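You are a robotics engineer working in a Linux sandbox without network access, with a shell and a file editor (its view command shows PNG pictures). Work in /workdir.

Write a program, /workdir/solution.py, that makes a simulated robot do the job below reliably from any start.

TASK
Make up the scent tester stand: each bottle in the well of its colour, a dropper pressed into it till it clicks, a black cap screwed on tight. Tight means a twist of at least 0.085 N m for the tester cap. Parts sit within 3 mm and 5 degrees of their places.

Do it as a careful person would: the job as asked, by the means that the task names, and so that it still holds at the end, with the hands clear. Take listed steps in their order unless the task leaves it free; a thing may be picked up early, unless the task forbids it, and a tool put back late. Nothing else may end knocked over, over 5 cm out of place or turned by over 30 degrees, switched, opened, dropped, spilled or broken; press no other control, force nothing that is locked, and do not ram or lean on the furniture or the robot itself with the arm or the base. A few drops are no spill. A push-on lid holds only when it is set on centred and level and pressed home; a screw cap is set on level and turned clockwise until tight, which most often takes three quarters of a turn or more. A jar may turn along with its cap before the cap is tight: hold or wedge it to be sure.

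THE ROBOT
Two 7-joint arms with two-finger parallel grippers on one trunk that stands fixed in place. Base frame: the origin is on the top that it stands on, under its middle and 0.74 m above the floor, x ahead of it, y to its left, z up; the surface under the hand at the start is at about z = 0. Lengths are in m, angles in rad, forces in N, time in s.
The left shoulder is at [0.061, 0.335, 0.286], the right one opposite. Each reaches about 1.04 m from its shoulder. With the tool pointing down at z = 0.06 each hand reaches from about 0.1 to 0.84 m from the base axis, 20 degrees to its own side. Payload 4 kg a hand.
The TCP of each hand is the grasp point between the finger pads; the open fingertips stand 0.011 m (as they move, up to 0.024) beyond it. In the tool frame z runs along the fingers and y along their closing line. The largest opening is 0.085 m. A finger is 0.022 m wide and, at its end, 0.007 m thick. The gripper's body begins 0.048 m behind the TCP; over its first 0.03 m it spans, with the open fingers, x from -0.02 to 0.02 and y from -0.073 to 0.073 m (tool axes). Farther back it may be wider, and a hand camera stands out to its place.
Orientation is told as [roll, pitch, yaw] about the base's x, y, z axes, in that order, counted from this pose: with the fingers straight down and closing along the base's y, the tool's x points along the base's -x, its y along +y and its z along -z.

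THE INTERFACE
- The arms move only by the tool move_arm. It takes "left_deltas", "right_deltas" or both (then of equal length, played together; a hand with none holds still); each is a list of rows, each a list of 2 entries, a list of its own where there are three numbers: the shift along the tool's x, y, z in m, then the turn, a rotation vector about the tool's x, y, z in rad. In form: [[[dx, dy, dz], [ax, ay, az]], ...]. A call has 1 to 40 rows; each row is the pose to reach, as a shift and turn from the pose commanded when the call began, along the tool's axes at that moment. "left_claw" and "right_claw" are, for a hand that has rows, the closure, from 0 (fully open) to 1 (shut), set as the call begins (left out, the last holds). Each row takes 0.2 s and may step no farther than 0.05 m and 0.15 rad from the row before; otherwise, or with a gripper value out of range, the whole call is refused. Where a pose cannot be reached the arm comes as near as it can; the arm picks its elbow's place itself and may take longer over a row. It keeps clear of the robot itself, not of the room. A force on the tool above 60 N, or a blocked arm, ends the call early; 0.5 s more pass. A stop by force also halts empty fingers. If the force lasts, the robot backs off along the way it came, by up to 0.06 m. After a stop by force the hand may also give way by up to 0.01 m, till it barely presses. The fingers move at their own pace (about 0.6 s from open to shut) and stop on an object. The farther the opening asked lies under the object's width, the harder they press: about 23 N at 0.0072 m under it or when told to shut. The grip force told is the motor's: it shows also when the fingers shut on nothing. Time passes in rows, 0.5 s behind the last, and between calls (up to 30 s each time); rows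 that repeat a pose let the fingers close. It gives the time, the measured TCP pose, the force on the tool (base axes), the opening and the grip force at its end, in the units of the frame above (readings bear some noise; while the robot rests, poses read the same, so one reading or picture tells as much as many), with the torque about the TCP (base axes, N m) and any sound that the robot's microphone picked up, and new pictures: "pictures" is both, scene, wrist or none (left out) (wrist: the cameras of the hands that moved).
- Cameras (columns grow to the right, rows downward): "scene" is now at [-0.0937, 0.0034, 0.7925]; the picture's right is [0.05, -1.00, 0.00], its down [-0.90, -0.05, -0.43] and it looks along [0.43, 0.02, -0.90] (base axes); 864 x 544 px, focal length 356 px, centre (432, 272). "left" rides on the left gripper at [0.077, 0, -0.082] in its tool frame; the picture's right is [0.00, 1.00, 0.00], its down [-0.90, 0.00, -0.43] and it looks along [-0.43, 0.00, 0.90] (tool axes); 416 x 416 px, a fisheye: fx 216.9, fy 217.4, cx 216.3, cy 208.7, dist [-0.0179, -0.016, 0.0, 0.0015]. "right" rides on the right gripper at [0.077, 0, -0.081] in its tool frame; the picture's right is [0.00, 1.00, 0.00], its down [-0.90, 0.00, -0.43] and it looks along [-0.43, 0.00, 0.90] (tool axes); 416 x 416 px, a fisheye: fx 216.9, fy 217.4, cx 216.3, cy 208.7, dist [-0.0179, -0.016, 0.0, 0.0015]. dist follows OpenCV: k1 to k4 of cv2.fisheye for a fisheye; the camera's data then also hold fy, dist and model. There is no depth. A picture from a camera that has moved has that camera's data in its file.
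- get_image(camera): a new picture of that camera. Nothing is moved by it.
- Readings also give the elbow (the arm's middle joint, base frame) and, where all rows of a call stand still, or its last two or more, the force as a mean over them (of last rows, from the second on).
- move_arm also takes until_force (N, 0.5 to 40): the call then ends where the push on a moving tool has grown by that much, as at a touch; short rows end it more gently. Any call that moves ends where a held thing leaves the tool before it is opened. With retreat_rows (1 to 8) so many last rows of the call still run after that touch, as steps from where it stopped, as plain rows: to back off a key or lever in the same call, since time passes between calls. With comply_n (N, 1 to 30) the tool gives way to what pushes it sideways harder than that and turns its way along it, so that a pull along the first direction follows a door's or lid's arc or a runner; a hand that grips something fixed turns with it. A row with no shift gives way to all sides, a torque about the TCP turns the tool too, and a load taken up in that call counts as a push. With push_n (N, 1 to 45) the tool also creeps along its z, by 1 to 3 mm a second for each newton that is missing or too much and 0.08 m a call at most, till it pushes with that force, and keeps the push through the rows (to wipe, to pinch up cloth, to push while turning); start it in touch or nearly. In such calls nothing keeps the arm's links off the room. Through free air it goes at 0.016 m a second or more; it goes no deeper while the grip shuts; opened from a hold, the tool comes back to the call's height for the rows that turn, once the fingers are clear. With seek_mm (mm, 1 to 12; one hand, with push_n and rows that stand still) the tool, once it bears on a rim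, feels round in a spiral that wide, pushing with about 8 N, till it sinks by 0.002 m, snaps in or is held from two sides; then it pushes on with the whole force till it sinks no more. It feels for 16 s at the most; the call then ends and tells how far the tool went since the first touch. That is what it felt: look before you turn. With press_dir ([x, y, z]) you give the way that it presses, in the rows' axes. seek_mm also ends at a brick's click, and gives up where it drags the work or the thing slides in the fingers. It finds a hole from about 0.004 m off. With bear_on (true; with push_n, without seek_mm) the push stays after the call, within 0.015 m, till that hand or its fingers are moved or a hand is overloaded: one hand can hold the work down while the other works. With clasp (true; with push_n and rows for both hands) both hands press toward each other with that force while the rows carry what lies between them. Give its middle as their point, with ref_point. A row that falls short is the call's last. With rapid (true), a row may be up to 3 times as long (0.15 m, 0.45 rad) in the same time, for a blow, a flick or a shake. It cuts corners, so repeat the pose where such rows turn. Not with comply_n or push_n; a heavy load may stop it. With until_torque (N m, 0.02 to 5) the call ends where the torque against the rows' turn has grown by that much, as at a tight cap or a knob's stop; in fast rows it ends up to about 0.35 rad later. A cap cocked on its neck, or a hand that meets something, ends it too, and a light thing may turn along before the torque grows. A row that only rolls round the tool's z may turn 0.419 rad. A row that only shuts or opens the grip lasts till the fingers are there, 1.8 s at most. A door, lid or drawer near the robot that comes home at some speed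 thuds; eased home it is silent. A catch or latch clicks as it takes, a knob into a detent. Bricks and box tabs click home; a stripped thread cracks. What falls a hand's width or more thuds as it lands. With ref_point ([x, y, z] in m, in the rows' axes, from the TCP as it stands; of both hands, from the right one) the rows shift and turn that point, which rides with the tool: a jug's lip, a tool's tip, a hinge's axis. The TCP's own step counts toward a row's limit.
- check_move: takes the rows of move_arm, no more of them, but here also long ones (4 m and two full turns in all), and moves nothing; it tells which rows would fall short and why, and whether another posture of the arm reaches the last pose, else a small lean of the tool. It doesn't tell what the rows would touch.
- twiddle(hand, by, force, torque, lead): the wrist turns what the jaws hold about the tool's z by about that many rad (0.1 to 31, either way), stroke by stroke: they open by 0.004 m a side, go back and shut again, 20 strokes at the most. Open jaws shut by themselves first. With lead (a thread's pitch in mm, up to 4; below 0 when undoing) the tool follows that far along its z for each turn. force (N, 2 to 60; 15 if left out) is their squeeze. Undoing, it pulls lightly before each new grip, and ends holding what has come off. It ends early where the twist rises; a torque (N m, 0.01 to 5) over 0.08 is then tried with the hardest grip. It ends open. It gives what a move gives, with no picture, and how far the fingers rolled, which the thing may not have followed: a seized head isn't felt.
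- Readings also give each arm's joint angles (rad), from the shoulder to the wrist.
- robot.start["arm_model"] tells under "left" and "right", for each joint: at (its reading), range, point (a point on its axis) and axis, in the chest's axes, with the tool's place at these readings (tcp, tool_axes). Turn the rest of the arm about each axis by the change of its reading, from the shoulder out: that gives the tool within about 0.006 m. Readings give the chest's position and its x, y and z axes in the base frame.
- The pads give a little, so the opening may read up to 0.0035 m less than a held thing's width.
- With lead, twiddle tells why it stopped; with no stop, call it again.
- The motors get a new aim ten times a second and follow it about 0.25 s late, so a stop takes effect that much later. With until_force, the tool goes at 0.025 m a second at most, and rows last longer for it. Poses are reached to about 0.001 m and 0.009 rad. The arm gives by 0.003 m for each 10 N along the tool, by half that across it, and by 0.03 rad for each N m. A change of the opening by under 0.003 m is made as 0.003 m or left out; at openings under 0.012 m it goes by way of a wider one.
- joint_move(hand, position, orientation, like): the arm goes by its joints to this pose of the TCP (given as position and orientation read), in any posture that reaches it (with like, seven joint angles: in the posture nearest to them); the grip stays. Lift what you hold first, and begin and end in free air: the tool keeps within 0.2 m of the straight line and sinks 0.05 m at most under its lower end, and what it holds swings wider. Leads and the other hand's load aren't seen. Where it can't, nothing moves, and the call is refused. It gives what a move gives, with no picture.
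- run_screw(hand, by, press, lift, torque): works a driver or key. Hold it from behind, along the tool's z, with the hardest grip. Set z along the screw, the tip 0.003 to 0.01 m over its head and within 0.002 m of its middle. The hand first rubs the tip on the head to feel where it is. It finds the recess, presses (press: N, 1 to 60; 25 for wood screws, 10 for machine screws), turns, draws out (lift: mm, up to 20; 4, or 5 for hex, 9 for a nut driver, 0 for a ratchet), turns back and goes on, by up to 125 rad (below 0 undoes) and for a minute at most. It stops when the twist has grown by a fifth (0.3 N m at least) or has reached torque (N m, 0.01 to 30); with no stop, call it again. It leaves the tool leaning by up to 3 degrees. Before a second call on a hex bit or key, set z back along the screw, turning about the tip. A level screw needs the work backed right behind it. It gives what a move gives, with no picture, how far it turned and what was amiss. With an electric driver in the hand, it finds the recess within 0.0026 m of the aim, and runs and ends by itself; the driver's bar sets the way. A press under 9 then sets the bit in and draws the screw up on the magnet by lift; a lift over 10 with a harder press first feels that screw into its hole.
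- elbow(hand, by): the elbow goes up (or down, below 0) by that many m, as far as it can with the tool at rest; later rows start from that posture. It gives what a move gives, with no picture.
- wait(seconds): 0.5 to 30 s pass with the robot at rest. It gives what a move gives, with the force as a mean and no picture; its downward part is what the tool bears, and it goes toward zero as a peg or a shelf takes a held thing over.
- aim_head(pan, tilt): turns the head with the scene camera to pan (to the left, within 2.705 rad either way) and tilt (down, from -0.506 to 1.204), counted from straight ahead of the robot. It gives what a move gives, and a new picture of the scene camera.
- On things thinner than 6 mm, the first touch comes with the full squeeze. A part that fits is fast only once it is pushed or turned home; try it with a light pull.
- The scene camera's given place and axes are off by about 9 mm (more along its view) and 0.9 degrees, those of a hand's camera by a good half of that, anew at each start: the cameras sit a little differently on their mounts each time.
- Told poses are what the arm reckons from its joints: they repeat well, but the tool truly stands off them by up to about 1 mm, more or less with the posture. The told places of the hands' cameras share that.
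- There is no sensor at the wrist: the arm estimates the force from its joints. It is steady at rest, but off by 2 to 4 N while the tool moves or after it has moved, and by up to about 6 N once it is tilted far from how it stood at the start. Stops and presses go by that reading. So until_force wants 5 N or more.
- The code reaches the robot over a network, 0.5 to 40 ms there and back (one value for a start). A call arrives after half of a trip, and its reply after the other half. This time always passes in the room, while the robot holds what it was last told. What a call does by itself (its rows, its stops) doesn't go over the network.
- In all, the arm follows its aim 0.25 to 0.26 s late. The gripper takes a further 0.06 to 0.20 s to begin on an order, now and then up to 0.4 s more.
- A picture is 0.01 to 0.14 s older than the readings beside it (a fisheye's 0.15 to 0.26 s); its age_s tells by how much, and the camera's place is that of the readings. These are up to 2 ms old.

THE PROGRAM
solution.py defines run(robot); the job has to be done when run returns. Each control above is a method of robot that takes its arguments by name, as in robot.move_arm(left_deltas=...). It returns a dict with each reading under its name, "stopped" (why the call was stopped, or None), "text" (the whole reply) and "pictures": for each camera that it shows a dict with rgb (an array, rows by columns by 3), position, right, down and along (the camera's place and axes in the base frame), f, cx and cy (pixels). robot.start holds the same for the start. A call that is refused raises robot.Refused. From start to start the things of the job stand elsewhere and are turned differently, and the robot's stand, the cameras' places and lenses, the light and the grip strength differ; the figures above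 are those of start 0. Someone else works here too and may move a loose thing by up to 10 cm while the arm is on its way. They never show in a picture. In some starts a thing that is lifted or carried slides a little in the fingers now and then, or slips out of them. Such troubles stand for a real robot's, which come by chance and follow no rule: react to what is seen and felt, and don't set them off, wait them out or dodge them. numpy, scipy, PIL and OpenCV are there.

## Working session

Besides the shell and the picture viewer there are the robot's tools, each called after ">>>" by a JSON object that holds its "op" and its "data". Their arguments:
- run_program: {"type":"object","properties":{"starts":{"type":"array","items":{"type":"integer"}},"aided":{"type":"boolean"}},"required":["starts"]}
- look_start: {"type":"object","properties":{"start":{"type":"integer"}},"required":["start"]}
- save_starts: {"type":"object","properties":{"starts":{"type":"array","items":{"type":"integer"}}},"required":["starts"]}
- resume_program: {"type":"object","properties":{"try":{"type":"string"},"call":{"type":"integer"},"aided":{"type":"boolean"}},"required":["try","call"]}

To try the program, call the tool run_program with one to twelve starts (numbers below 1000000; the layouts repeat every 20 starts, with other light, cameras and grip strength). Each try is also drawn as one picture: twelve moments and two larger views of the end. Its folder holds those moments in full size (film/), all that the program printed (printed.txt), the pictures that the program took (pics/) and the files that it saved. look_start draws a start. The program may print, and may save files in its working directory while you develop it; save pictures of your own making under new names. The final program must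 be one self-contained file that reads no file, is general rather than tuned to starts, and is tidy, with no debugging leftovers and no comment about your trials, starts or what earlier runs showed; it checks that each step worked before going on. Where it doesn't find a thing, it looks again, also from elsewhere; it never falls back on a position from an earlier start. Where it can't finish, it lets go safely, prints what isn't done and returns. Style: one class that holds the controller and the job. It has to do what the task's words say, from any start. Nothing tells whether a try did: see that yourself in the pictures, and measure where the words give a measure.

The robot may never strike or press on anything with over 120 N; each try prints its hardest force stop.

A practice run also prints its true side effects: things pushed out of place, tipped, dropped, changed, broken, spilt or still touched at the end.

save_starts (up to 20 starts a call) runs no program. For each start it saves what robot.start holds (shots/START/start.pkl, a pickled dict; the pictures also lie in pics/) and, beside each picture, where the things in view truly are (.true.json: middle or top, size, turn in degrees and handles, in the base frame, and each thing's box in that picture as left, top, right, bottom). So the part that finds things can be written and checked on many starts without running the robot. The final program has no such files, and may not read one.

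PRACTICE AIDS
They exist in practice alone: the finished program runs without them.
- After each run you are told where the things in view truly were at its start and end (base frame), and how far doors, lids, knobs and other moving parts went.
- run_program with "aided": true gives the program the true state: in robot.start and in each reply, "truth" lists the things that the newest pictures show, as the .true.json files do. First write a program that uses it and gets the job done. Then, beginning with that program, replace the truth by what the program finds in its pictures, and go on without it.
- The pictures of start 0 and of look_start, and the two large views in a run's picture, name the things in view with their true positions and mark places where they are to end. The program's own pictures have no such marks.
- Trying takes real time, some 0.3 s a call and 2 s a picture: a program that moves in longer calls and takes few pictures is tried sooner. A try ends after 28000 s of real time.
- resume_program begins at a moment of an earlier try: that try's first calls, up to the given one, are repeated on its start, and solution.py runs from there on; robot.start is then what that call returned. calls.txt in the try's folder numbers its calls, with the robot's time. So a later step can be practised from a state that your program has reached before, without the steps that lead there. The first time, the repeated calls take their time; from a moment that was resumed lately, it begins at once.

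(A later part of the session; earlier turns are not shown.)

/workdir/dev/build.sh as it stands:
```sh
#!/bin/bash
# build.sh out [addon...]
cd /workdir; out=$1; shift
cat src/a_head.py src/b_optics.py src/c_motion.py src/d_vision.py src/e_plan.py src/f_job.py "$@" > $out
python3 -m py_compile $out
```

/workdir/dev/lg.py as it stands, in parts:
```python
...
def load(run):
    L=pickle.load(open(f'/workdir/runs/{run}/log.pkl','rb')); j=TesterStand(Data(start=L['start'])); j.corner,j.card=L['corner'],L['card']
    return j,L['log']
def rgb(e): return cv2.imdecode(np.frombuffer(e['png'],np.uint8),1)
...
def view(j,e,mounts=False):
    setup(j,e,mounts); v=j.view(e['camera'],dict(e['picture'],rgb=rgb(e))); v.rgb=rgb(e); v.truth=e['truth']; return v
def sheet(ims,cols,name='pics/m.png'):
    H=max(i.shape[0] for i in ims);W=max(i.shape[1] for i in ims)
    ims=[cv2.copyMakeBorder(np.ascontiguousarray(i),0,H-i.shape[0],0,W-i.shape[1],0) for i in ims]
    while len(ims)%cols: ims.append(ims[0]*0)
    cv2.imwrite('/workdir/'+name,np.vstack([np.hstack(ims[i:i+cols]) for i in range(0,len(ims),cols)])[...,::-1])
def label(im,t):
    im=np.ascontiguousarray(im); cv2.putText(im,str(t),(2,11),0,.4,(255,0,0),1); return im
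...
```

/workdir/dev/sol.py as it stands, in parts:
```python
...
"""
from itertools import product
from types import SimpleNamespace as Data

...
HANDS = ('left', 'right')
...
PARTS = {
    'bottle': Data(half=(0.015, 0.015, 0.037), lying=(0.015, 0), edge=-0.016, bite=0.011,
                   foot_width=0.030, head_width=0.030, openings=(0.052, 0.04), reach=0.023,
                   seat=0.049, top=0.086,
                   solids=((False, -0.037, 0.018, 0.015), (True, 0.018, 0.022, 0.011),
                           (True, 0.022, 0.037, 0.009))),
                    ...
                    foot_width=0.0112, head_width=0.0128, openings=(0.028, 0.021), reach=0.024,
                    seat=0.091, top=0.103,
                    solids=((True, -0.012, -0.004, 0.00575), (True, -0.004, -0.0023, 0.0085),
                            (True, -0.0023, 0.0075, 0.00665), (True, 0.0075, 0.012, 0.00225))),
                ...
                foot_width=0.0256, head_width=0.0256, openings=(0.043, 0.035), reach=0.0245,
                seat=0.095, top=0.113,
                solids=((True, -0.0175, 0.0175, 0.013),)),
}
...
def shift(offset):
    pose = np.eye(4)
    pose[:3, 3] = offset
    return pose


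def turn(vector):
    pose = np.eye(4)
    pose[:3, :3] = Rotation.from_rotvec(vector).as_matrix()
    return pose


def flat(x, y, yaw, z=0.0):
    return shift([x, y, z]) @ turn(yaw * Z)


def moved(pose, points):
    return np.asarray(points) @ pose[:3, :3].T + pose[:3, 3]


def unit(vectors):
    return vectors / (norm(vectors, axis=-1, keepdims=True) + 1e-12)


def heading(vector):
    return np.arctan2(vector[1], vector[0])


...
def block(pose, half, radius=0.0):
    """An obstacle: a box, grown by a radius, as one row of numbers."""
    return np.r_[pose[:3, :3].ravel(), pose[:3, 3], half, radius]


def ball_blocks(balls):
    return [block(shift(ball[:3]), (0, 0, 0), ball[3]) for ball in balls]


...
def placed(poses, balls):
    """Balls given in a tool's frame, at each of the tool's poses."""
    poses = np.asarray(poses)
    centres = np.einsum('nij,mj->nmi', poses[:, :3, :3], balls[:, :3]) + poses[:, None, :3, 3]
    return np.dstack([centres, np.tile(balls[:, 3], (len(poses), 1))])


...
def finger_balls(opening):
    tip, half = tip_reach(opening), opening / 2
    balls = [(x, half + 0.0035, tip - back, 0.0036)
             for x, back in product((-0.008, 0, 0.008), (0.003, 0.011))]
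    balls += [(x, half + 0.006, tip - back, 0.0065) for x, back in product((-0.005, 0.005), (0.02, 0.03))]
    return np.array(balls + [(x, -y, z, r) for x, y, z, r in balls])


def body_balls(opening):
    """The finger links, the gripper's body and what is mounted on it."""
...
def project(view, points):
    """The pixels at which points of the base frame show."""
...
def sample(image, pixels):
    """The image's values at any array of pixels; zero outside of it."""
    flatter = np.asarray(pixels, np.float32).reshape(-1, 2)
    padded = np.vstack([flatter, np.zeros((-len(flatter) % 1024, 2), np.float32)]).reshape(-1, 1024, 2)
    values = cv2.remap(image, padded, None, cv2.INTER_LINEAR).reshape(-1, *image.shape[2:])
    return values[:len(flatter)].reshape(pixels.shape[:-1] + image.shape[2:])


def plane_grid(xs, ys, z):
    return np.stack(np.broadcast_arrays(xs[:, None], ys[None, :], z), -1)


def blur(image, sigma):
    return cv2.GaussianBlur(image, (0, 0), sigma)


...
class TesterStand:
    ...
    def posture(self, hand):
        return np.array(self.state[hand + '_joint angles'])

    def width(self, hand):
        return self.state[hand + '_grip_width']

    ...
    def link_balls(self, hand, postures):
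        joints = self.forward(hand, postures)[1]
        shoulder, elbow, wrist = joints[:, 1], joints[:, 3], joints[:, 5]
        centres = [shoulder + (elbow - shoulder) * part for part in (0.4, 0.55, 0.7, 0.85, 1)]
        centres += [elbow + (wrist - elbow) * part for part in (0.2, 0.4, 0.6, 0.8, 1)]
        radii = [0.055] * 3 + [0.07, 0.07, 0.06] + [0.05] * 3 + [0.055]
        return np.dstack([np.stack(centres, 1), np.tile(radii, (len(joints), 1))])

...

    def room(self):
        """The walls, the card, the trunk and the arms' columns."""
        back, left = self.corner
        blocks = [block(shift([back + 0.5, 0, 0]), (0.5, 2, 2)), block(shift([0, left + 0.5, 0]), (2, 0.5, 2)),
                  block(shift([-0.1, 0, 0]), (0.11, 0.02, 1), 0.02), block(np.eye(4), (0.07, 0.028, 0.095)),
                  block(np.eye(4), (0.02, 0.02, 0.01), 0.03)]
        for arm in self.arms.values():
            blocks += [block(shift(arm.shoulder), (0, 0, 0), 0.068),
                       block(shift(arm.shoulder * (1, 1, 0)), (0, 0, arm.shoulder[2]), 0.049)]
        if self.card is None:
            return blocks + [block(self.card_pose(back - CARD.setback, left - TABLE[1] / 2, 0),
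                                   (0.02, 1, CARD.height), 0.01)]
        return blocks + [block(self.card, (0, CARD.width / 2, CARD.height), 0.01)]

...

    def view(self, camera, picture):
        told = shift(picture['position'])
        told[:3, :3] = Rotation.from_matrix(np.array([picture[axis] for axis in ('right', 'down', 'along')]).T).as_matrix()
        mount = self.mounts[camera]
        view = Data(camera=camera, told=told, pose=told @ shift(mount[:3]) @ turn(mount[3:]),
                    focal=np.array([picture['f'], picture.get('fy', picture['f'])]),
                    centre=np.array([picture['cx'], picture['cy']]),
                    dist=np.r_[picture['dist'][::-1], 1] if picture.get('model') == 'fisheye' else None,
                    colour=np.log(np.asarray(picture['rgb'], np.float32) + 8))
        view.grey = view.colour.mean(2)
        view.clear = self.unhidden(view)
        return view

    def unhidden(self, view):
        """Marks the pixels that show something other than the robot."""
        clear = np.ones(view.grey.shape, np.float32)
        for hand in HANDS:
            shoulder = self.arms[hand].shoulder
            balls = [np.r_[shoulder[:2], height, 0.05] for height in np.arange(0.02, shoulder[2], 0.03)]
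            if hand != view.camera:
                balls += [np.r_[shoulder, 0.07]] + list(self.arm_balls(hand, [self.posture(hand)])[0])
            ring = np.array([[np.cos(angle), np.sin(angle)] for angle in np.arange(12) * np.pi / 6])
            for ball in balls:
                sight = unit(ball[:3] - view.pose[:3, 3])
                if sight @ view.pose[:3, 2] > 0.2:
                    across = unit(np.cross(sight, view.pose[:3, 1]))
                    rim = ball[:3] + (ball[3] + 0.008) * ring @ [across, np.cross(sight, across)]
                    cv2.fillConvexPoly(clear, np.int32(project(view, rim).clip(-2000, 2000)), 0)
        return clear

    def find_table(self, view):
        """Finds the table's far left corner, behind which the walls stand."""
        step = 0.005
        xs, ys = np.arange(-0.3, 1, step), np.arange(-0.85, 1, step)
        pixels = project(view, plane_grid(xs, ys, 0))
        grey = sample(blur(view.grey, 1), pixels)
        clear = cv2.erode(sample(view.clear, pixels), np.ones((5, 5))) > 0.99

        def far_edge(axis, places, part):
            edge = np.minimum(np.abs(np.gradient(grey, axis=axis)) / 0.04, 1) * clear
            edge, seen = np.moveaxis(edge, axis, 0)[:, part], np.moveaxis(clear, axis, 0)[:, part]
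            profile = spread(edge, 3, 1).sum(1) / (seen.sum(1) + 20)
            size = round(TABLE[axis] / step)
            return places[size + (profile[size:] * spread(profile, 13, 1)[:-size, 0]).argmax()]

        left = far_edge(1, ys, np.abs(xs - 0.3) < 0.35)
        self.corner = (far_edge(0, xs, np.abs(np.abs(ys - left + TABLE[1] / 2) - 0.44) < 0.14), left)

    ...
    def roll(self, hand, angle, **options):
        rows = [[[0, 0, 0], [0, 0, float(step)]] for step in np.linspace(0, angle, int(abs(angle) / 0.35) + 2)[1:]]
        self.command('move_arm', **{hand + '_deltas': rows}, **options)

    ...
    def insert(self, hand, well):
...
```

View /workdir/pics/m.png

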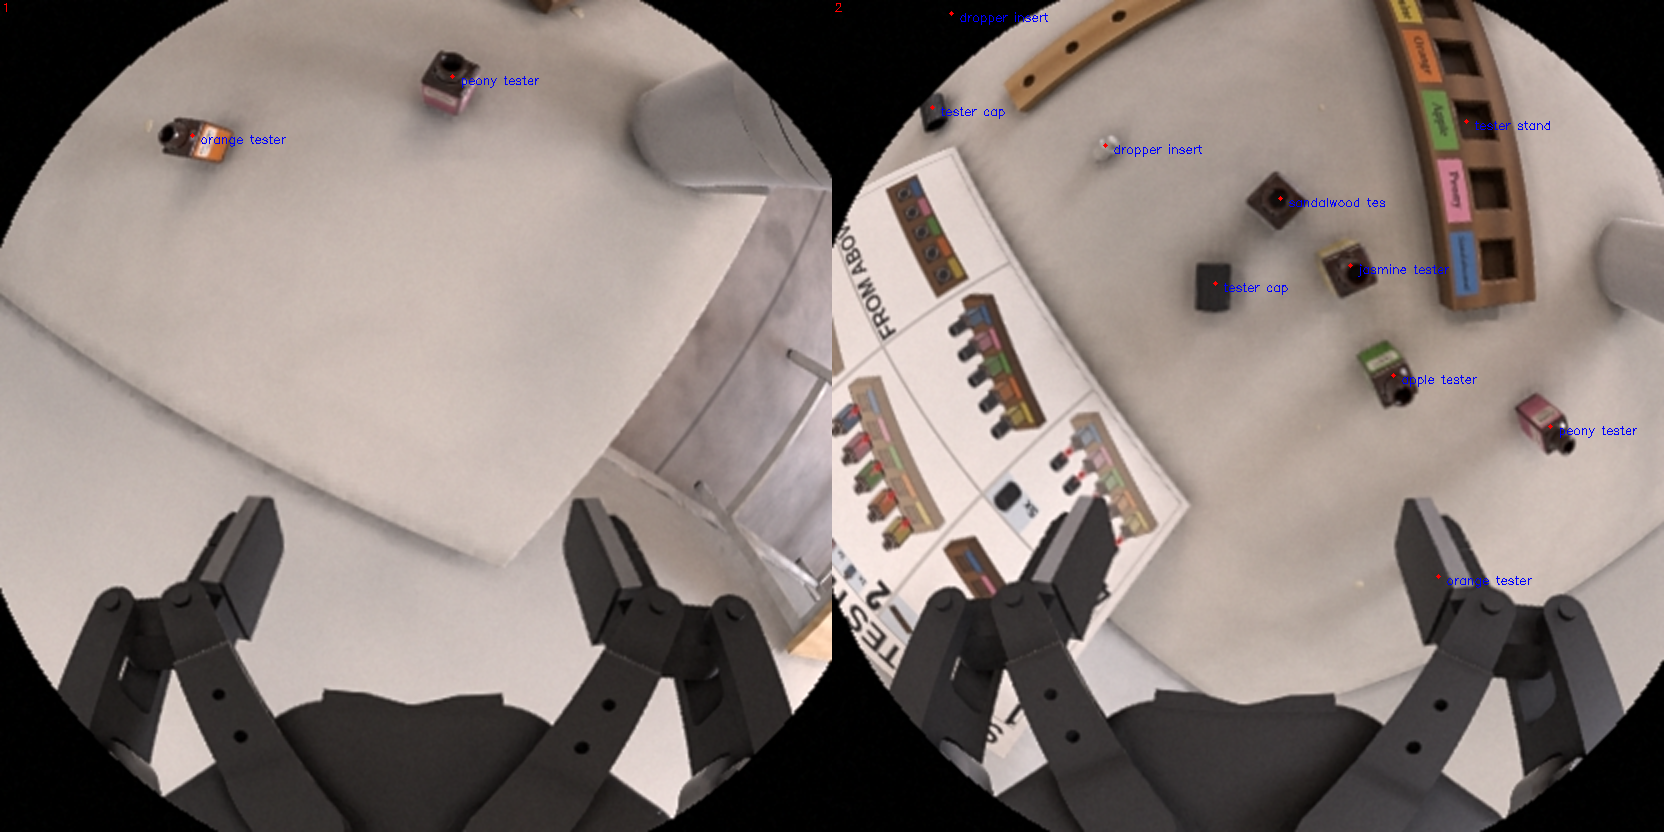

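```bash
cd /workdir/dev && cat > crops.py <<'E'
from lg import *
word=sys.argv[1]; lo,hi=float(sys.argv[2]),float(sys.argv[3]); R=int(sys.argv[4]); ims=[]
for r in ('011_start0','011_start1','011_start15','011_start19'):
    j,L=load(r); got=[]
    for i,e in enumerate(L):
        v=None
        for t in e['truth'] or []:
            c=np.array(t['centre']); d=norm(c-e['picture']['position'])
            if word in t['name'] and c[2]<0.04 and lo<d<hi:
                v=v or view(j,e); u=project(v,c)
                if norm(u-v.centre)<170 and u[1]<300:
                    im=cv2.getRectSubPix(v.rgb,(2*R,2*R),tuple(map(float,u)))
                    got.append(label(cv2.resize(im,(200,200),interpolation=cv2.INTER_CUBIC),f'{r[9:]}:{i} {d*1000:.0f}'))
    ims+=[got[k] for k in np.linspace(0,len(got)-1,min(12,len(got))).astype(int)] if got else []
sheet(ims,8)
E
python3 crops.py insert 0 0.18 32
```

```text
(no output)
```

View /workdir/pics/m.png

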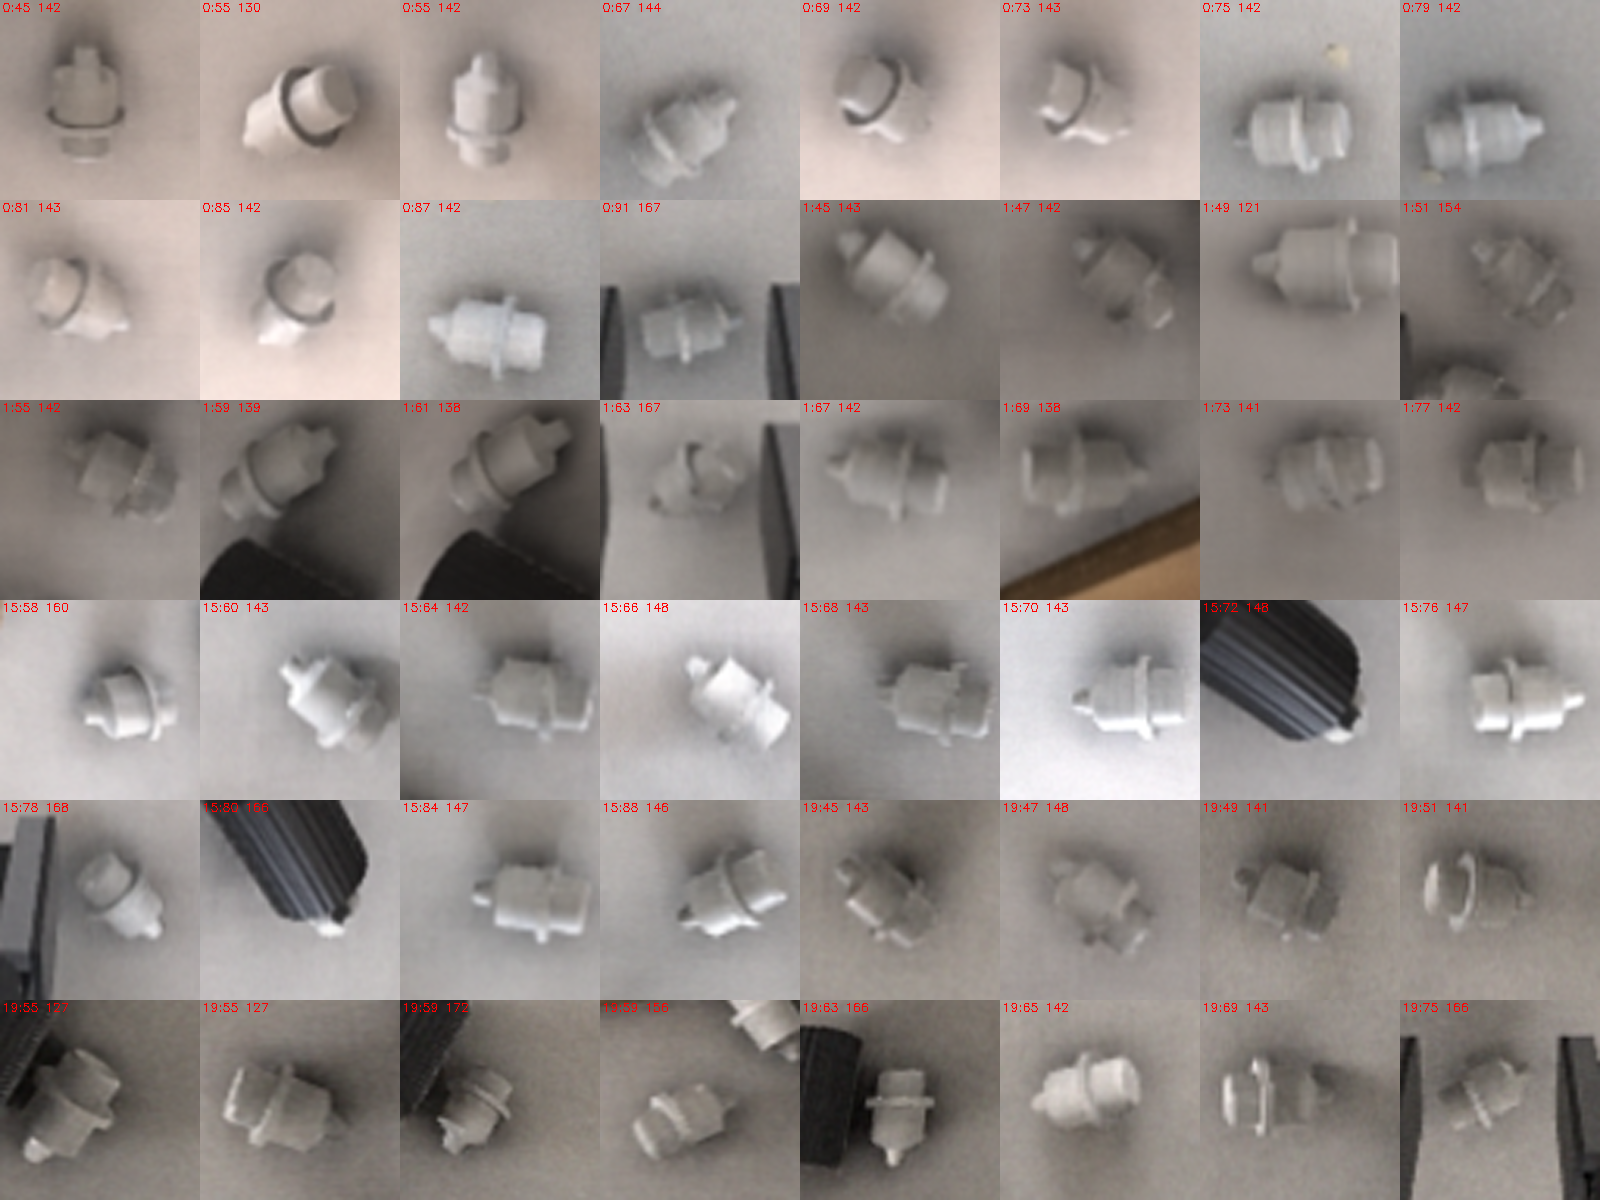

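```bash
cd /workdir/dev && python3 crops.py insert 0.25 0.36 20 && cp ../pics/m.png ../pics/m1.png && python3 crops.py cap 0.1 0.33 32 && grep -h SLID ../runs/011_start*/trace.txt | head -30
```

```text
  125.7 HELD right bottle err [-0.2, -0.0, 3.2] tilt 0 0 SLID
  128.1 HELD right bottle err [-0.3, 0.2, 3.0] tilt 0 0 SLID
  309.4 HELD right dropper err [15.1, 3.3, -1.2] tilt 103 104 SLID
   99.9 HELD right bottle err [-0.8, -0.4, 2.9] tilt 0 0 SLID
  102.3 HELD right bottle err [-1.6, -0.3, 3.1] tilt 0 0 SLID
  165.4 HELD right bottle err [0.6, 0.1, 5.5] tilt 0 0 SLID
```

View /workdir/pics/m1.png

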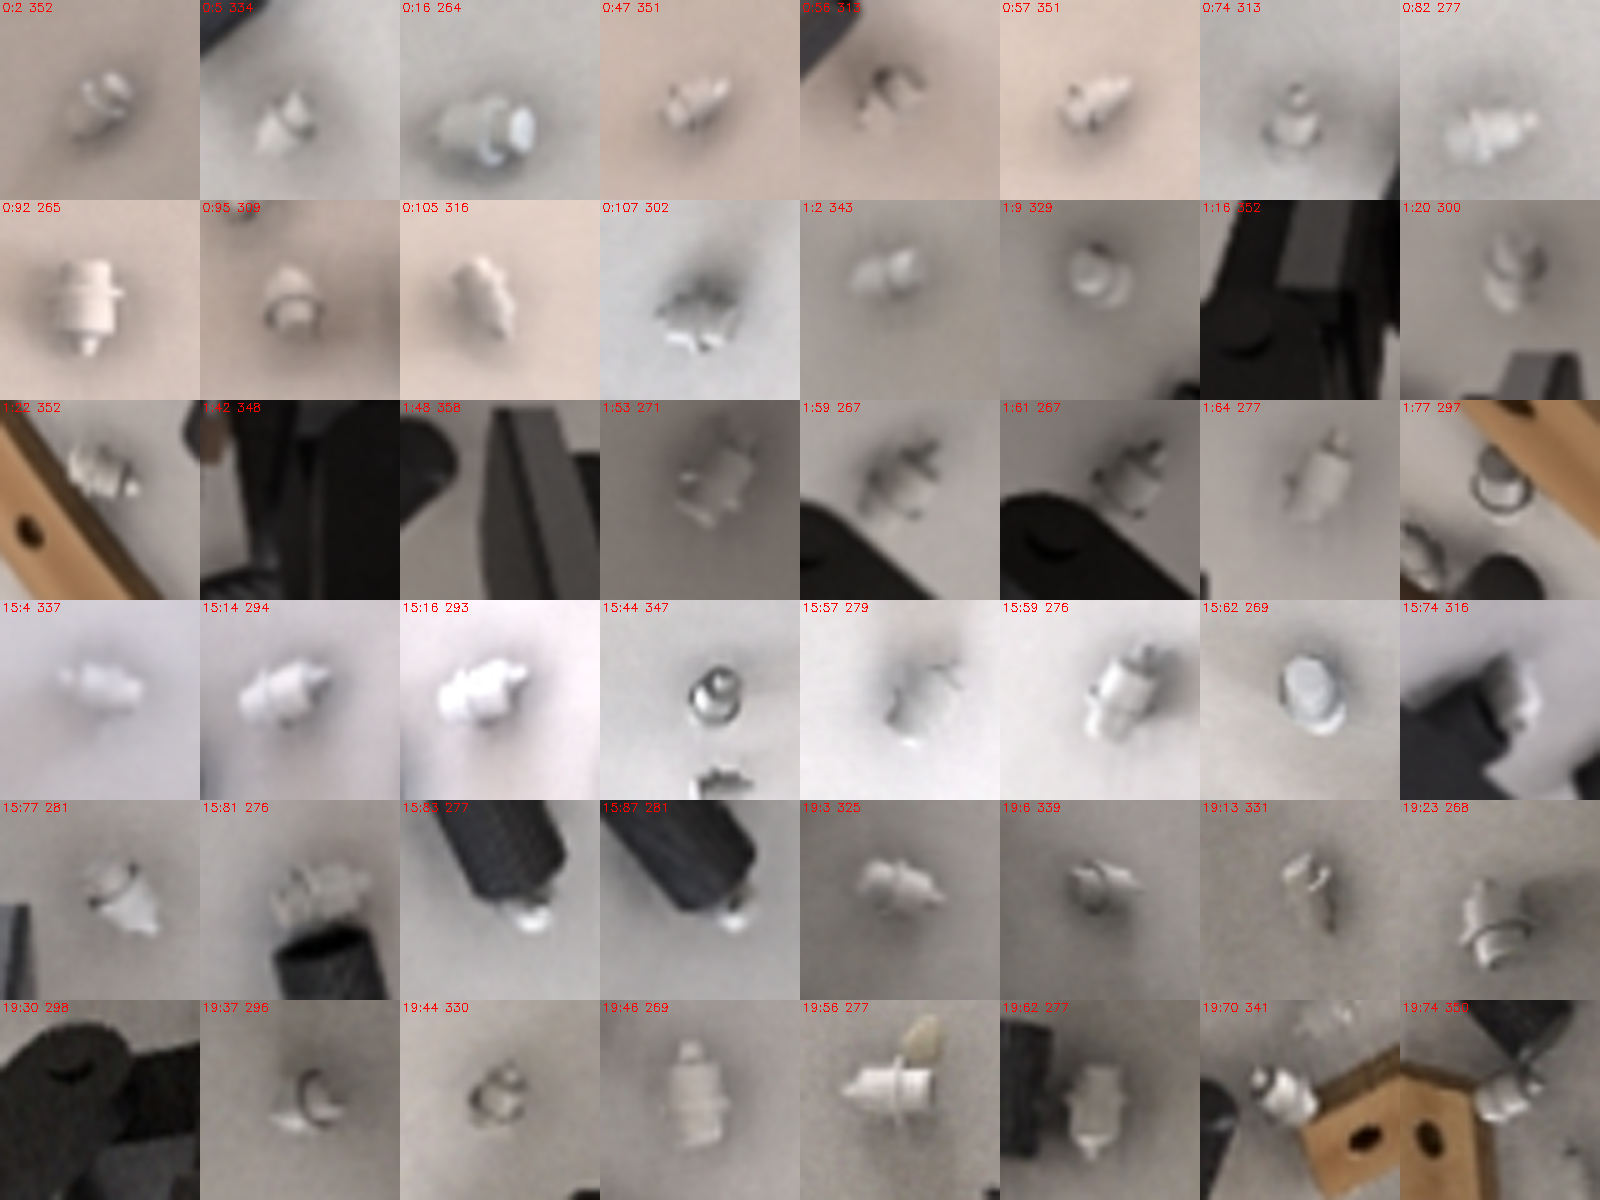

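View /workdir/pics/m.png

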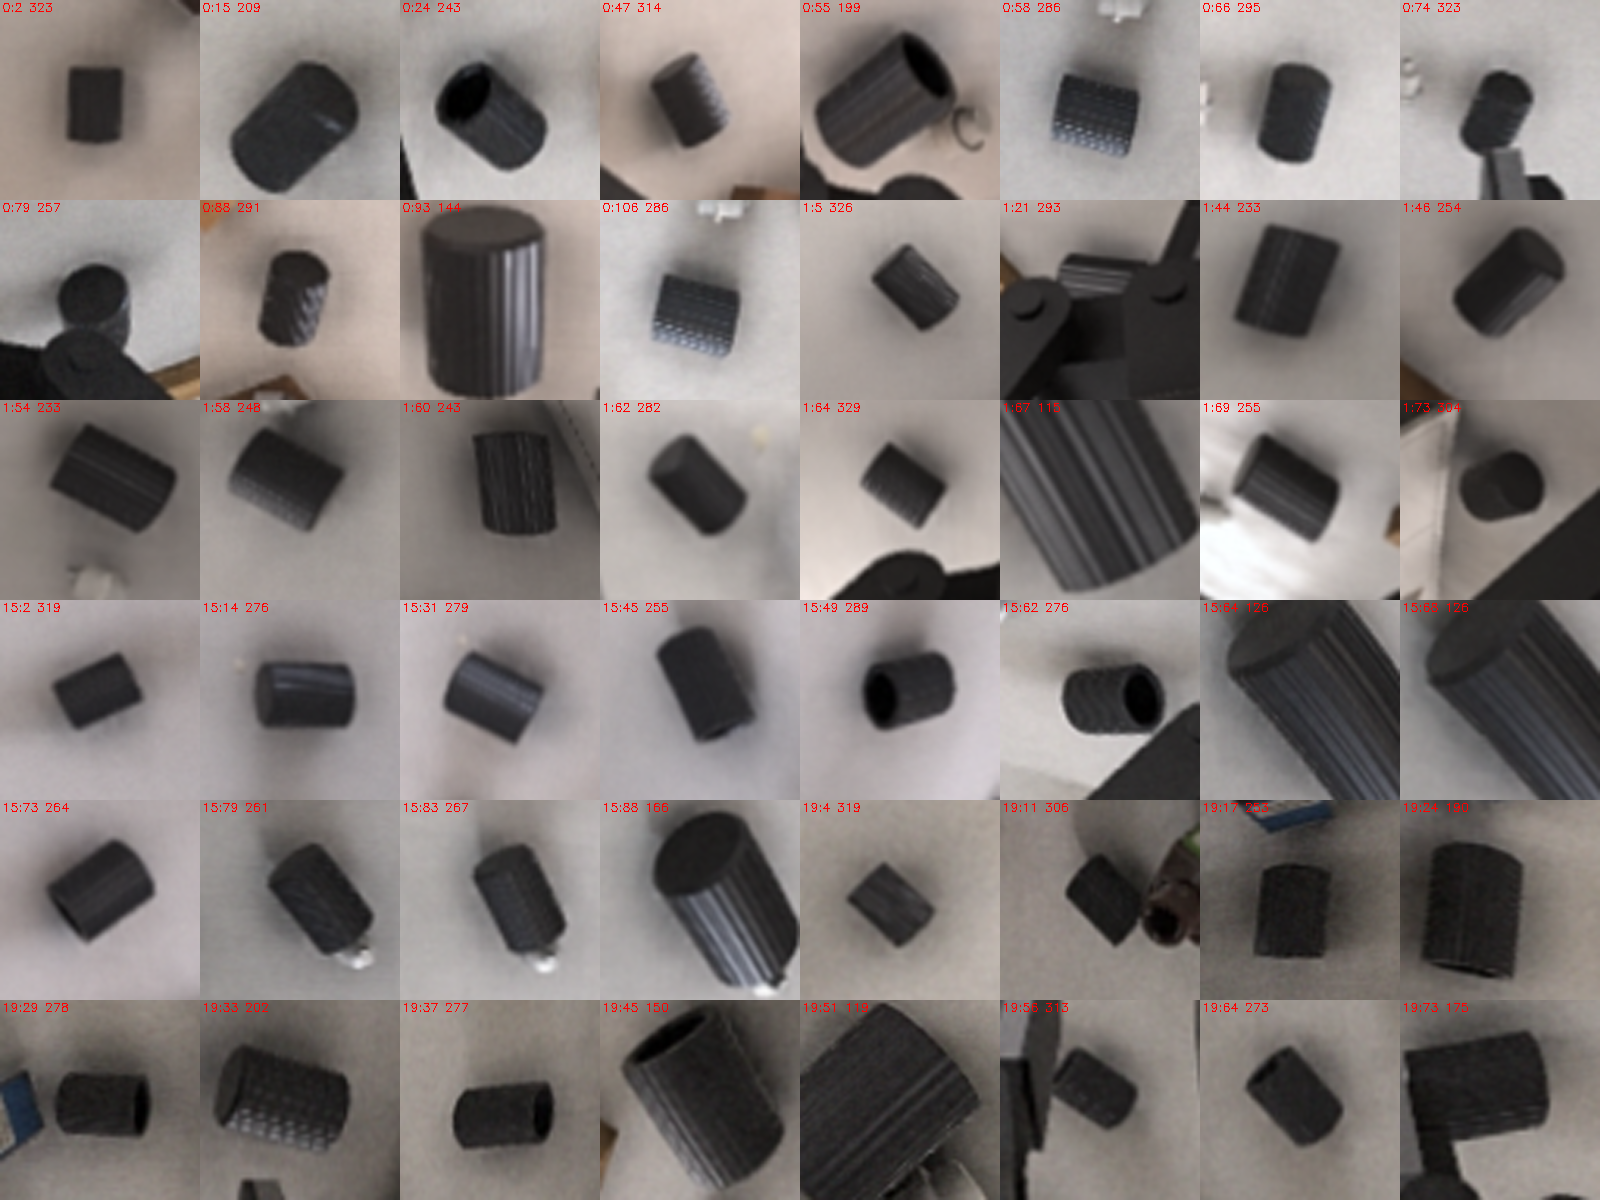

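```bash
cd /workdir/dev && python3 - <<'E'
from lg import *
j,L=load('011_start0')
print([(i,e['tag'][:6],e['camera'][0],[v['kind'][0] for v in e['held'].values() if v]) for i,e in enumerate(L) if e['tag']!='close_in' and i>13])
E
python3 - <<'E'
import sys; sys.path.insert(0,'/workdir/dev')
from lg import *
j,L=load('011_start0')
idx=[15,16,17,18,19]+[i for i,e in enumerate(L) if e['tag'] in('hand_over','line_up','insert','pick') and i>44][:7]
ims=[label(cv2.resize(rgb(L[i])[120:400,76:356],(420,420),interpolation=cv2.INTER_CUBIC),f"{i} {L[i]['tag']}") for i in idx]
sheet(ims,4)
E
```

```text
[(16, 'pick', 'r', ['b']), (17, 'line_u', 'r', ['b']), (18, 'line_u', 'r', ['b']), (19, 'insert', 'r', []), (22, 'pick', 'r', ['b']), (23, 'line_u', 'r', ['b']), (24, 'line_u', 'r', ['b']), (25, 'insert', 'r', []), (28, 'pick', 'r', ['b']), (29, 'line_u', 'r', ['b']), (30, 'line_u', 'r', ['b']), (31, 'insert', 'r', []), (34, 'pick', 'r', ['b']), (35, 'line_u', 'r', ['b']), (36, 'line_u', 'r', ['b']), (37, 'insert', 'r', []), (40, 'pick', 'l', ['b']), (41, 'line_u', 'l', ['b']), (42, 'line_u', 'l', ['b']), (43, 'insert', 'l', []), (46, 'pick', 'l', ['d']), (47, 'hand_o', 'l', ['d']), (48, 'hand_o', 'r', ['d']), (49, 'hand_o', 'r', ['d']), (50, 'hand_o', 'l', ['d']), (51, 'line_u', 'r', ['d']), (52, 'line_u', 'r', ['d']), (53, 'insert', 'r', []), (56, 'pick', 'l', ['d']), (57, 'hand_o', 'l', ['d']), (58, 'hand_o', 'r', ['d']), (59, 'hand_o', 'r', ['d']), (60, 'hand_o', 'l', ['d']), (61, 'line_u', 'r', ['d']), (62, 'line_u', 'r', ['d']), (63, 'insert', 'r', []), (94, 'pick', 'l', ['c']), (95, 'hand_o', 'l', ['c']), (96, 'hand_o', 'r', ['c']), (97, 'hand_o', 'r', ['c']), (98, 'hand_o', 'l', ['c']), (99, 'line_u', 'r', ['c']), (100, 'line_u', 'r', ['c']), (101, 'insert', 'r', []), (104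, 'pick', 'l', ['c']), (105, 'hand_o', 'l', ['c']), (106, 'hand_o', 'r', ['c']), (107, 'hand_o', 'r', ['c']), (108, 'hand_o', 'l', ['c']), (109, 'line_u', 'r', ['c']), (110, 'line_u', 'r', ['c']), (111, 'insert', 'r', [])]
```

View /workdir/pics/m.png

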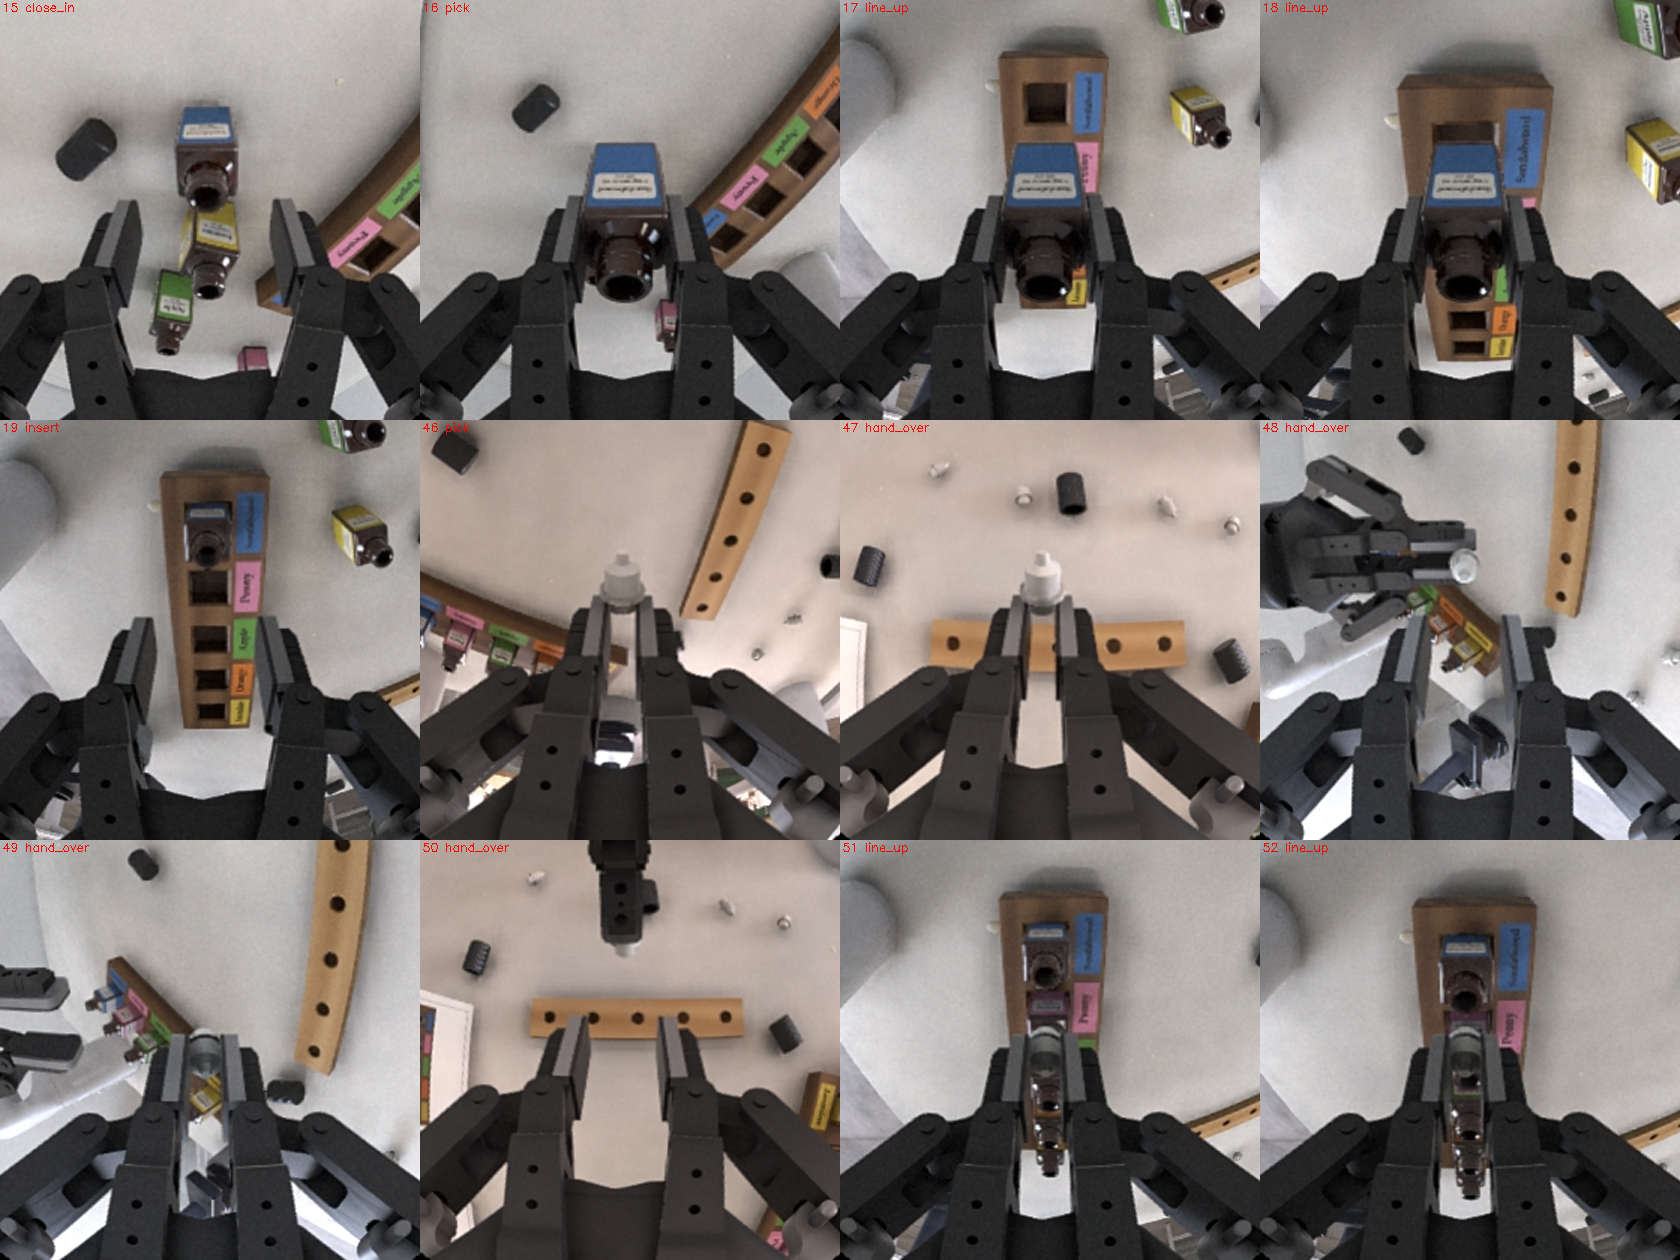

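```bash
cd /workdir && cat >> src/b_optics.py <<'E'


def edge_field(rgb):
    """How clearly an edge runs through each pixel and which way, as a vector of the doubled angle."""
    down, right = np.gradient(blur(rgb, 0.7), axis=(0, 1))
    field = np.dstack([(right ** 2 - down ** 2).mean(2), 2 * (right * down).mean(2)])
    slope = np.sqrt(norm(field, axis=2)) + 1e-6
    field /= (slope * (blur(slope, 2.5) + 1.5))[..., None]
    return field - blur(field, 5)


def polygon(corners, spacing):
    """Points along the sides of a closed polygon, each with the piece of the side that it stands for."""
    sides = []
    for start, end in zip(corners, np.roll(corners, -1, 0)):
        count = int(norm(end - start) / spacing) + 1
        piece = np.tile((end - start) / count, (count, 1))
        sides.append(np.c_[start + piece * (np.arange(count)[:, None] + 0.5), piece])
    return np.vstack(sides)


def rectangle(middle, half, spacing):
    return polygon(np.array([(1, 1, 0), (-1, 1, 0), (-1, -1, 0), (1, -1, 0)]) * (*half[:2], 0) + middle, spacing)


def circle(height, radius, spacing):
    angles = np.linspace(0, 2 * np.pi, int(2 * np.pi * radius / spacing) + 2)[1:]
    return polygon(np.c_[radius * np.cos(angles), radius * np.sin(angles), np.full(len(angles), height)], np.inf)


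@cache
def creases(kind):
    """The edges of a part that do not depend on where it is seen from."""
    spacing = PARTS[kind].half[0] / 5
    edges = [circle(height, radius, spacing) for height, radius in PARTS[kind].bores]
    for is_round, low, high, half in PARTS[kind].solids:
        for height in (low, high):
            edges.append(circle(height, half, spacing) if is_round else rectangle(height * Z, (half, half), spacing))
        for x, y in () if is_round else product((-half, half), repeat=2):
            edges.append(np.array_split(polygon(np.array([(x, y, low), (x, y, high)]), spacing), 2)[0])
    return np.vstack(edges)


def inside(kind, points):
    """Which of the points, in a part's own axes, lie within it."""
    x, y, z = np.moveaxis(np.abs(points) * (1, 1, 0) + points * Z, -1, 0)
    widths = {True: np.hypot(x, y), False: np.maximum(x, y)}
    return np.any([(z > low + 1e-4) & (z < high - 1e-4) & (widths[is_round] < half - 1e-4)
                   for is_round, low, high, half in PARTS[kind].solids], 0)


def outline(kind, view, pose):
    """The edges of a part at this pose that show in the view."""
    part, eye = PARTS[kind], moved(inv(pose), view.pose[:3, 3])
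    edges, spacing = [creases(kind)], part.half[0] / 5
    for (is_round, low, high, half), side in product(part.solids, (-1, 1)):
        if is_round and norm(eye[:2]) > half:
            angle = heading(eye) + side * np.arccos(half / norm(eye[:2]))
            heights, step = np.linspace(low, high, int((high - low) / spacing) + 2, retstep=True)
            edges.append([(half * np.cos(angle), half * np.sin(angle), z - step / 2, 0, 0, step) for z in heights[1:]])
    edges = np.vstack(edges)
    sight = edges[:, None, :3] + unit(eye - edges[:, None, :3]) * (part.half[2] * np.linspace(0.17, 1.4, 12)[:, None] ** 2)
    return edges[~inside(kind, sight).any(1)]


def drawn(view, pose, edges):
    """Where edges show in the picture: their pixels, their normals and their lengths there."""
    pixels, ends = project(view, moved(pose, [edges[:, :3], edges[:, :3] + edges[:, 3:]]))
    return pixels, unit(ends - pixels)[:, ::-1] * (1, -1), norm(ends - pixels, axis=1)


def response(field, pixels, normals):
    """How well the picture's edges at these pixels agree with these normals."""
    values, (x, y) = sample(field, pixels), np.moveaxis(normals, -1, 0)
    return values[..., 0] * (x * x - y * y) + values[..., 1] * 2 * x * y


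def agreement(view, pose, edges):
    """How well the picture bears the edges out, and what share of them is in sight."""
    pixels, normals, lengths = drawn(view, pose, edges)
    weights = lengths * sample(view.clear, pixels)
    return response(view.edges, pixels, normals) @ weights / (weights.sum() + 1), weights.sum() / lengths.sum()


def fit(views, place, shape, spreads, reaches, slide=0):
    """Finds the numbers for which a shape, set by place(view, numbers), lies on the edges of the views."""
    spreads = np.array(spreads, float)
    numbers, steps = np.zeros(len(spreads)), 1e-6 * np.eye(len(spreads))
    for reach in reaches:
        misses, slopes, weights = [], [], []
        for view in views:
            pose = place(view, numbers)
            edges = shape(view, pose)
            pixels, normals, lengths = drawn(view, pose, edges)
            shifts = plane_grid(*[np.arange(-slide, slide + 1)] * 2, 0)[..., :2].reshape(-1, 1, 2)
            start = shifts[(response(view.soft, pixels + shifts, normals) @ lengths).argmax()] if slide else 0
            tried = np.linspace(-reach, reach, 25)[:, None]
            scores = response(view.edges, pixels + start + tried[..., None] * normals, normals)
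            found = tried[(scores * (1 - 0.4 * (tried / reach) ** 2)).argmax(0), 0]
            misses.append(found + (start * normals).sum(1))
            weights.append(np.clip(scores.max(0) - 0.2, 0, 1) * np.minimum(lengths, 3) * sample(view.clear, pixels))
            nudged = project(view, np.array([moved(place(view, numbers + step), edges[:, :3]) for step in steps]))
            slopes.append(((nudged - pixels) * normals).sum(2).T / 1e-6)
        misses, slopes, weights = (np.concatenate(values) for values in (misses, slopes, weights))
        change, slide = np.zeros(len(spreads)), 0
        for tolerance in reach * np.array([10, 1, 0.5, 0.25, 0.25]):
            pull = slopes.T * weights / (1 + ((misses - slopes @ change) / tolerance) ** 2)
            change = np.linalg.solve(pull @ slopes + np.diag(spreads ** -2), pull @ misses - numbers / spreads ** 2)
        numbers = numbers + change
    return numbers


def cover(view, blocks, margin=0.0):
    """Marks the pixels that show none of the obstacles."""
    mask = np.ones(view.colour.shape[:2], np.float32)
    cube = np.array(list(product((-1, 0, 1), repeat=3)))
    for row in blocks:
        corners = (np.unique(cube * row[12:15], axis=0) @ row[:9].reshape(3, 3).T + row[9:12])[:, None]
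        points = (corners + unit(cube) * (1.06 * row[15] + margin)).reshape(-1, 3)
        points = points[unit(points - view.pose[:3, 3]) @ view.pose[:3, 2] > 0.15]
        if len(points) > 2:
            cv2.fillConvexPoly(mask, cv2.convexHull(np.int32(project(view, points).round().clip(-3000, 3000))), 0)
    return mask
E
python3 - <<'E'
import re
p='/workdir/src/a_head.py'; s=open(p).read()
s=s.replace("from itertools import product\n","from functools import cache\nfrom itertools import product\n")
s=s.replace("seat=0.049, top=0.086,\n","seat=0.049, top=0.086, bores=((0.037, 0.006),),\n")
s=s.replace("seat=0.091, top=0.103,\n","seat=0.091, top=0.103, bores=(),\n")
s=s.replace("seat=0.095, top=0.113,\n","seat=0.095, top=0.113, bores=(),\n")
open(p,'w').write(s)
p='/workdir/src/d_vision.py'; s=open(p).read()
a=s.index("    def view(self"); b=s.index("    def find_table")
s=s[:a]+'''    def view(self, camera, picture):
        """A picture with its camera, its edges, and which of its pixels show more than the robot."""
        told = shift(picture['position'])
        told[:3, :3] = Rotation.from_matrix(np.array([picture[axis] for axis in ('right', 'down', 'along')]).T).as_matrix()
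        rgb = np.asarray(picture['rgb'], np.float32)
        view = Data(camera=camera, told=told, pose=told @ nudge(self.mounts[camera]), colour=np.log(rgb + 8),
                    focal=np.array([picture['f'], picture.get('fy', picture['f'])]),
                    centre=np.array([picture['cx'], picture['cy']]),
                    dist=np.r_[picture['dist'][::-1], 1] if picture.get('model') == 'fisheye' else None)
        view.grey = view.colour.mean(2)
        view.clear = cover(view, self.robot_blocks(camera))
        if view.dist is not None:
            view.clear *= norm(np.moveaxis(np.indices(view.grey.shape)[::-1], 0, 2) - view.centre, axis=2) < 208
        view.edges = edge_field(rgb) * view.clear[..., None]
        view.soft = blur(view.edges, 1.2)
        return view

    def robot_blocks(self, camera):
        """The parts of the robot that may stand in a camera's way."""
        blocks = []
        for hand in HANDS:
            balls = np.vstack([finger_balls(self.width(hand)), body_balls(self.width(hand))])
            balls = placed([self.pose(hand)], balls[balls[:, 2] > -0.085] if hand == camera else balls)[0]
            if hand != camera:
                balls = np.vstack([balls, self.link_balls(hand, [self.posture(hand)])[0] + (0, 0, 0, 0.008)])
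            blocks += ball_blocks(balls)
        return blocks + self.columns()

'''+s[b:]
open(p,'w').write(s)
p='/workdir/src/c_motion.py'; s=open(p).read()
old=s[s.index("    def room(self):"):s.index("        if self.card is None:")]
new='''    def columns(self):
        """The columns on which the arms stand."""
        return [row for arm in self.arms.values() for row in (
            block(shift(arm.shoulder), (0, 0, 0), 0.068),
            block(shift(arm.shoulder * (1, 1, 0.5)), (0, 0, arm.shoulder[2] / 2), 0.049))]

    def room(self):
        """The walls, the card, the trunk and the arms' columns."""
        back, left = self.corner
        blocks = [block(shift([back + 0.5, 0, 0]), (0.5, 2, 2)), block(shift([0, left + 0.5, 0]), (2, 0.5, 2)),
                  block(shift([-0.1, 0, 0]), (0.11, 0.02, 1), 0.02), block(np.eye(4), (0.07, 0.028, 0.095)),
                  block(np.eye(4), (0.02, 0.02, 0.01), 0.03)] + self.columns()
'''
s=s.replace(old,new); open(p,'w').write(s)
p='/workdir/src/a_head.py'; s=open(p).read()
s=s.replace('''def flat(x''','''def nudge(numbers):
    """The pose that a shift and a rotation vector lead to."""
    return shift(numbers[:3]) @ turn(numbers[3:6])


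def flat(x''')
open(p,'w').write(s)
E
dev/build.sh dev/sol.py && cd dev && python3 - <<'E'
from lg import *
import time
j,L=load('011_start0'); ims=[]
for i in (3,4,16,45,48,50,93,96):
    t=time.time(); v=view(j,L[i]); print(time.time()-t)
    ims.append(np.uint8(v.rgb*(1,1,1)+(1-v.clear[...,None])*(0,0,0)*0)); m=v.clear==0; ims[-1][m]=ims[-1][m]*0.7+(70,0,0)
    if i in (4,45,93,16): ims.append(np.uint8(np.clip(norm(v.edges,axis=2)*150,0,255))[...,None].repeat(3,2))
sheet(ims,4)
E
```

```text
0.045578956604003906
0.037218332290649414
0.03483080863952637
0.03432965278625488
0.033634185791015625
0.034729957580566406
0.032854557037353516
0.03580927848815918
```

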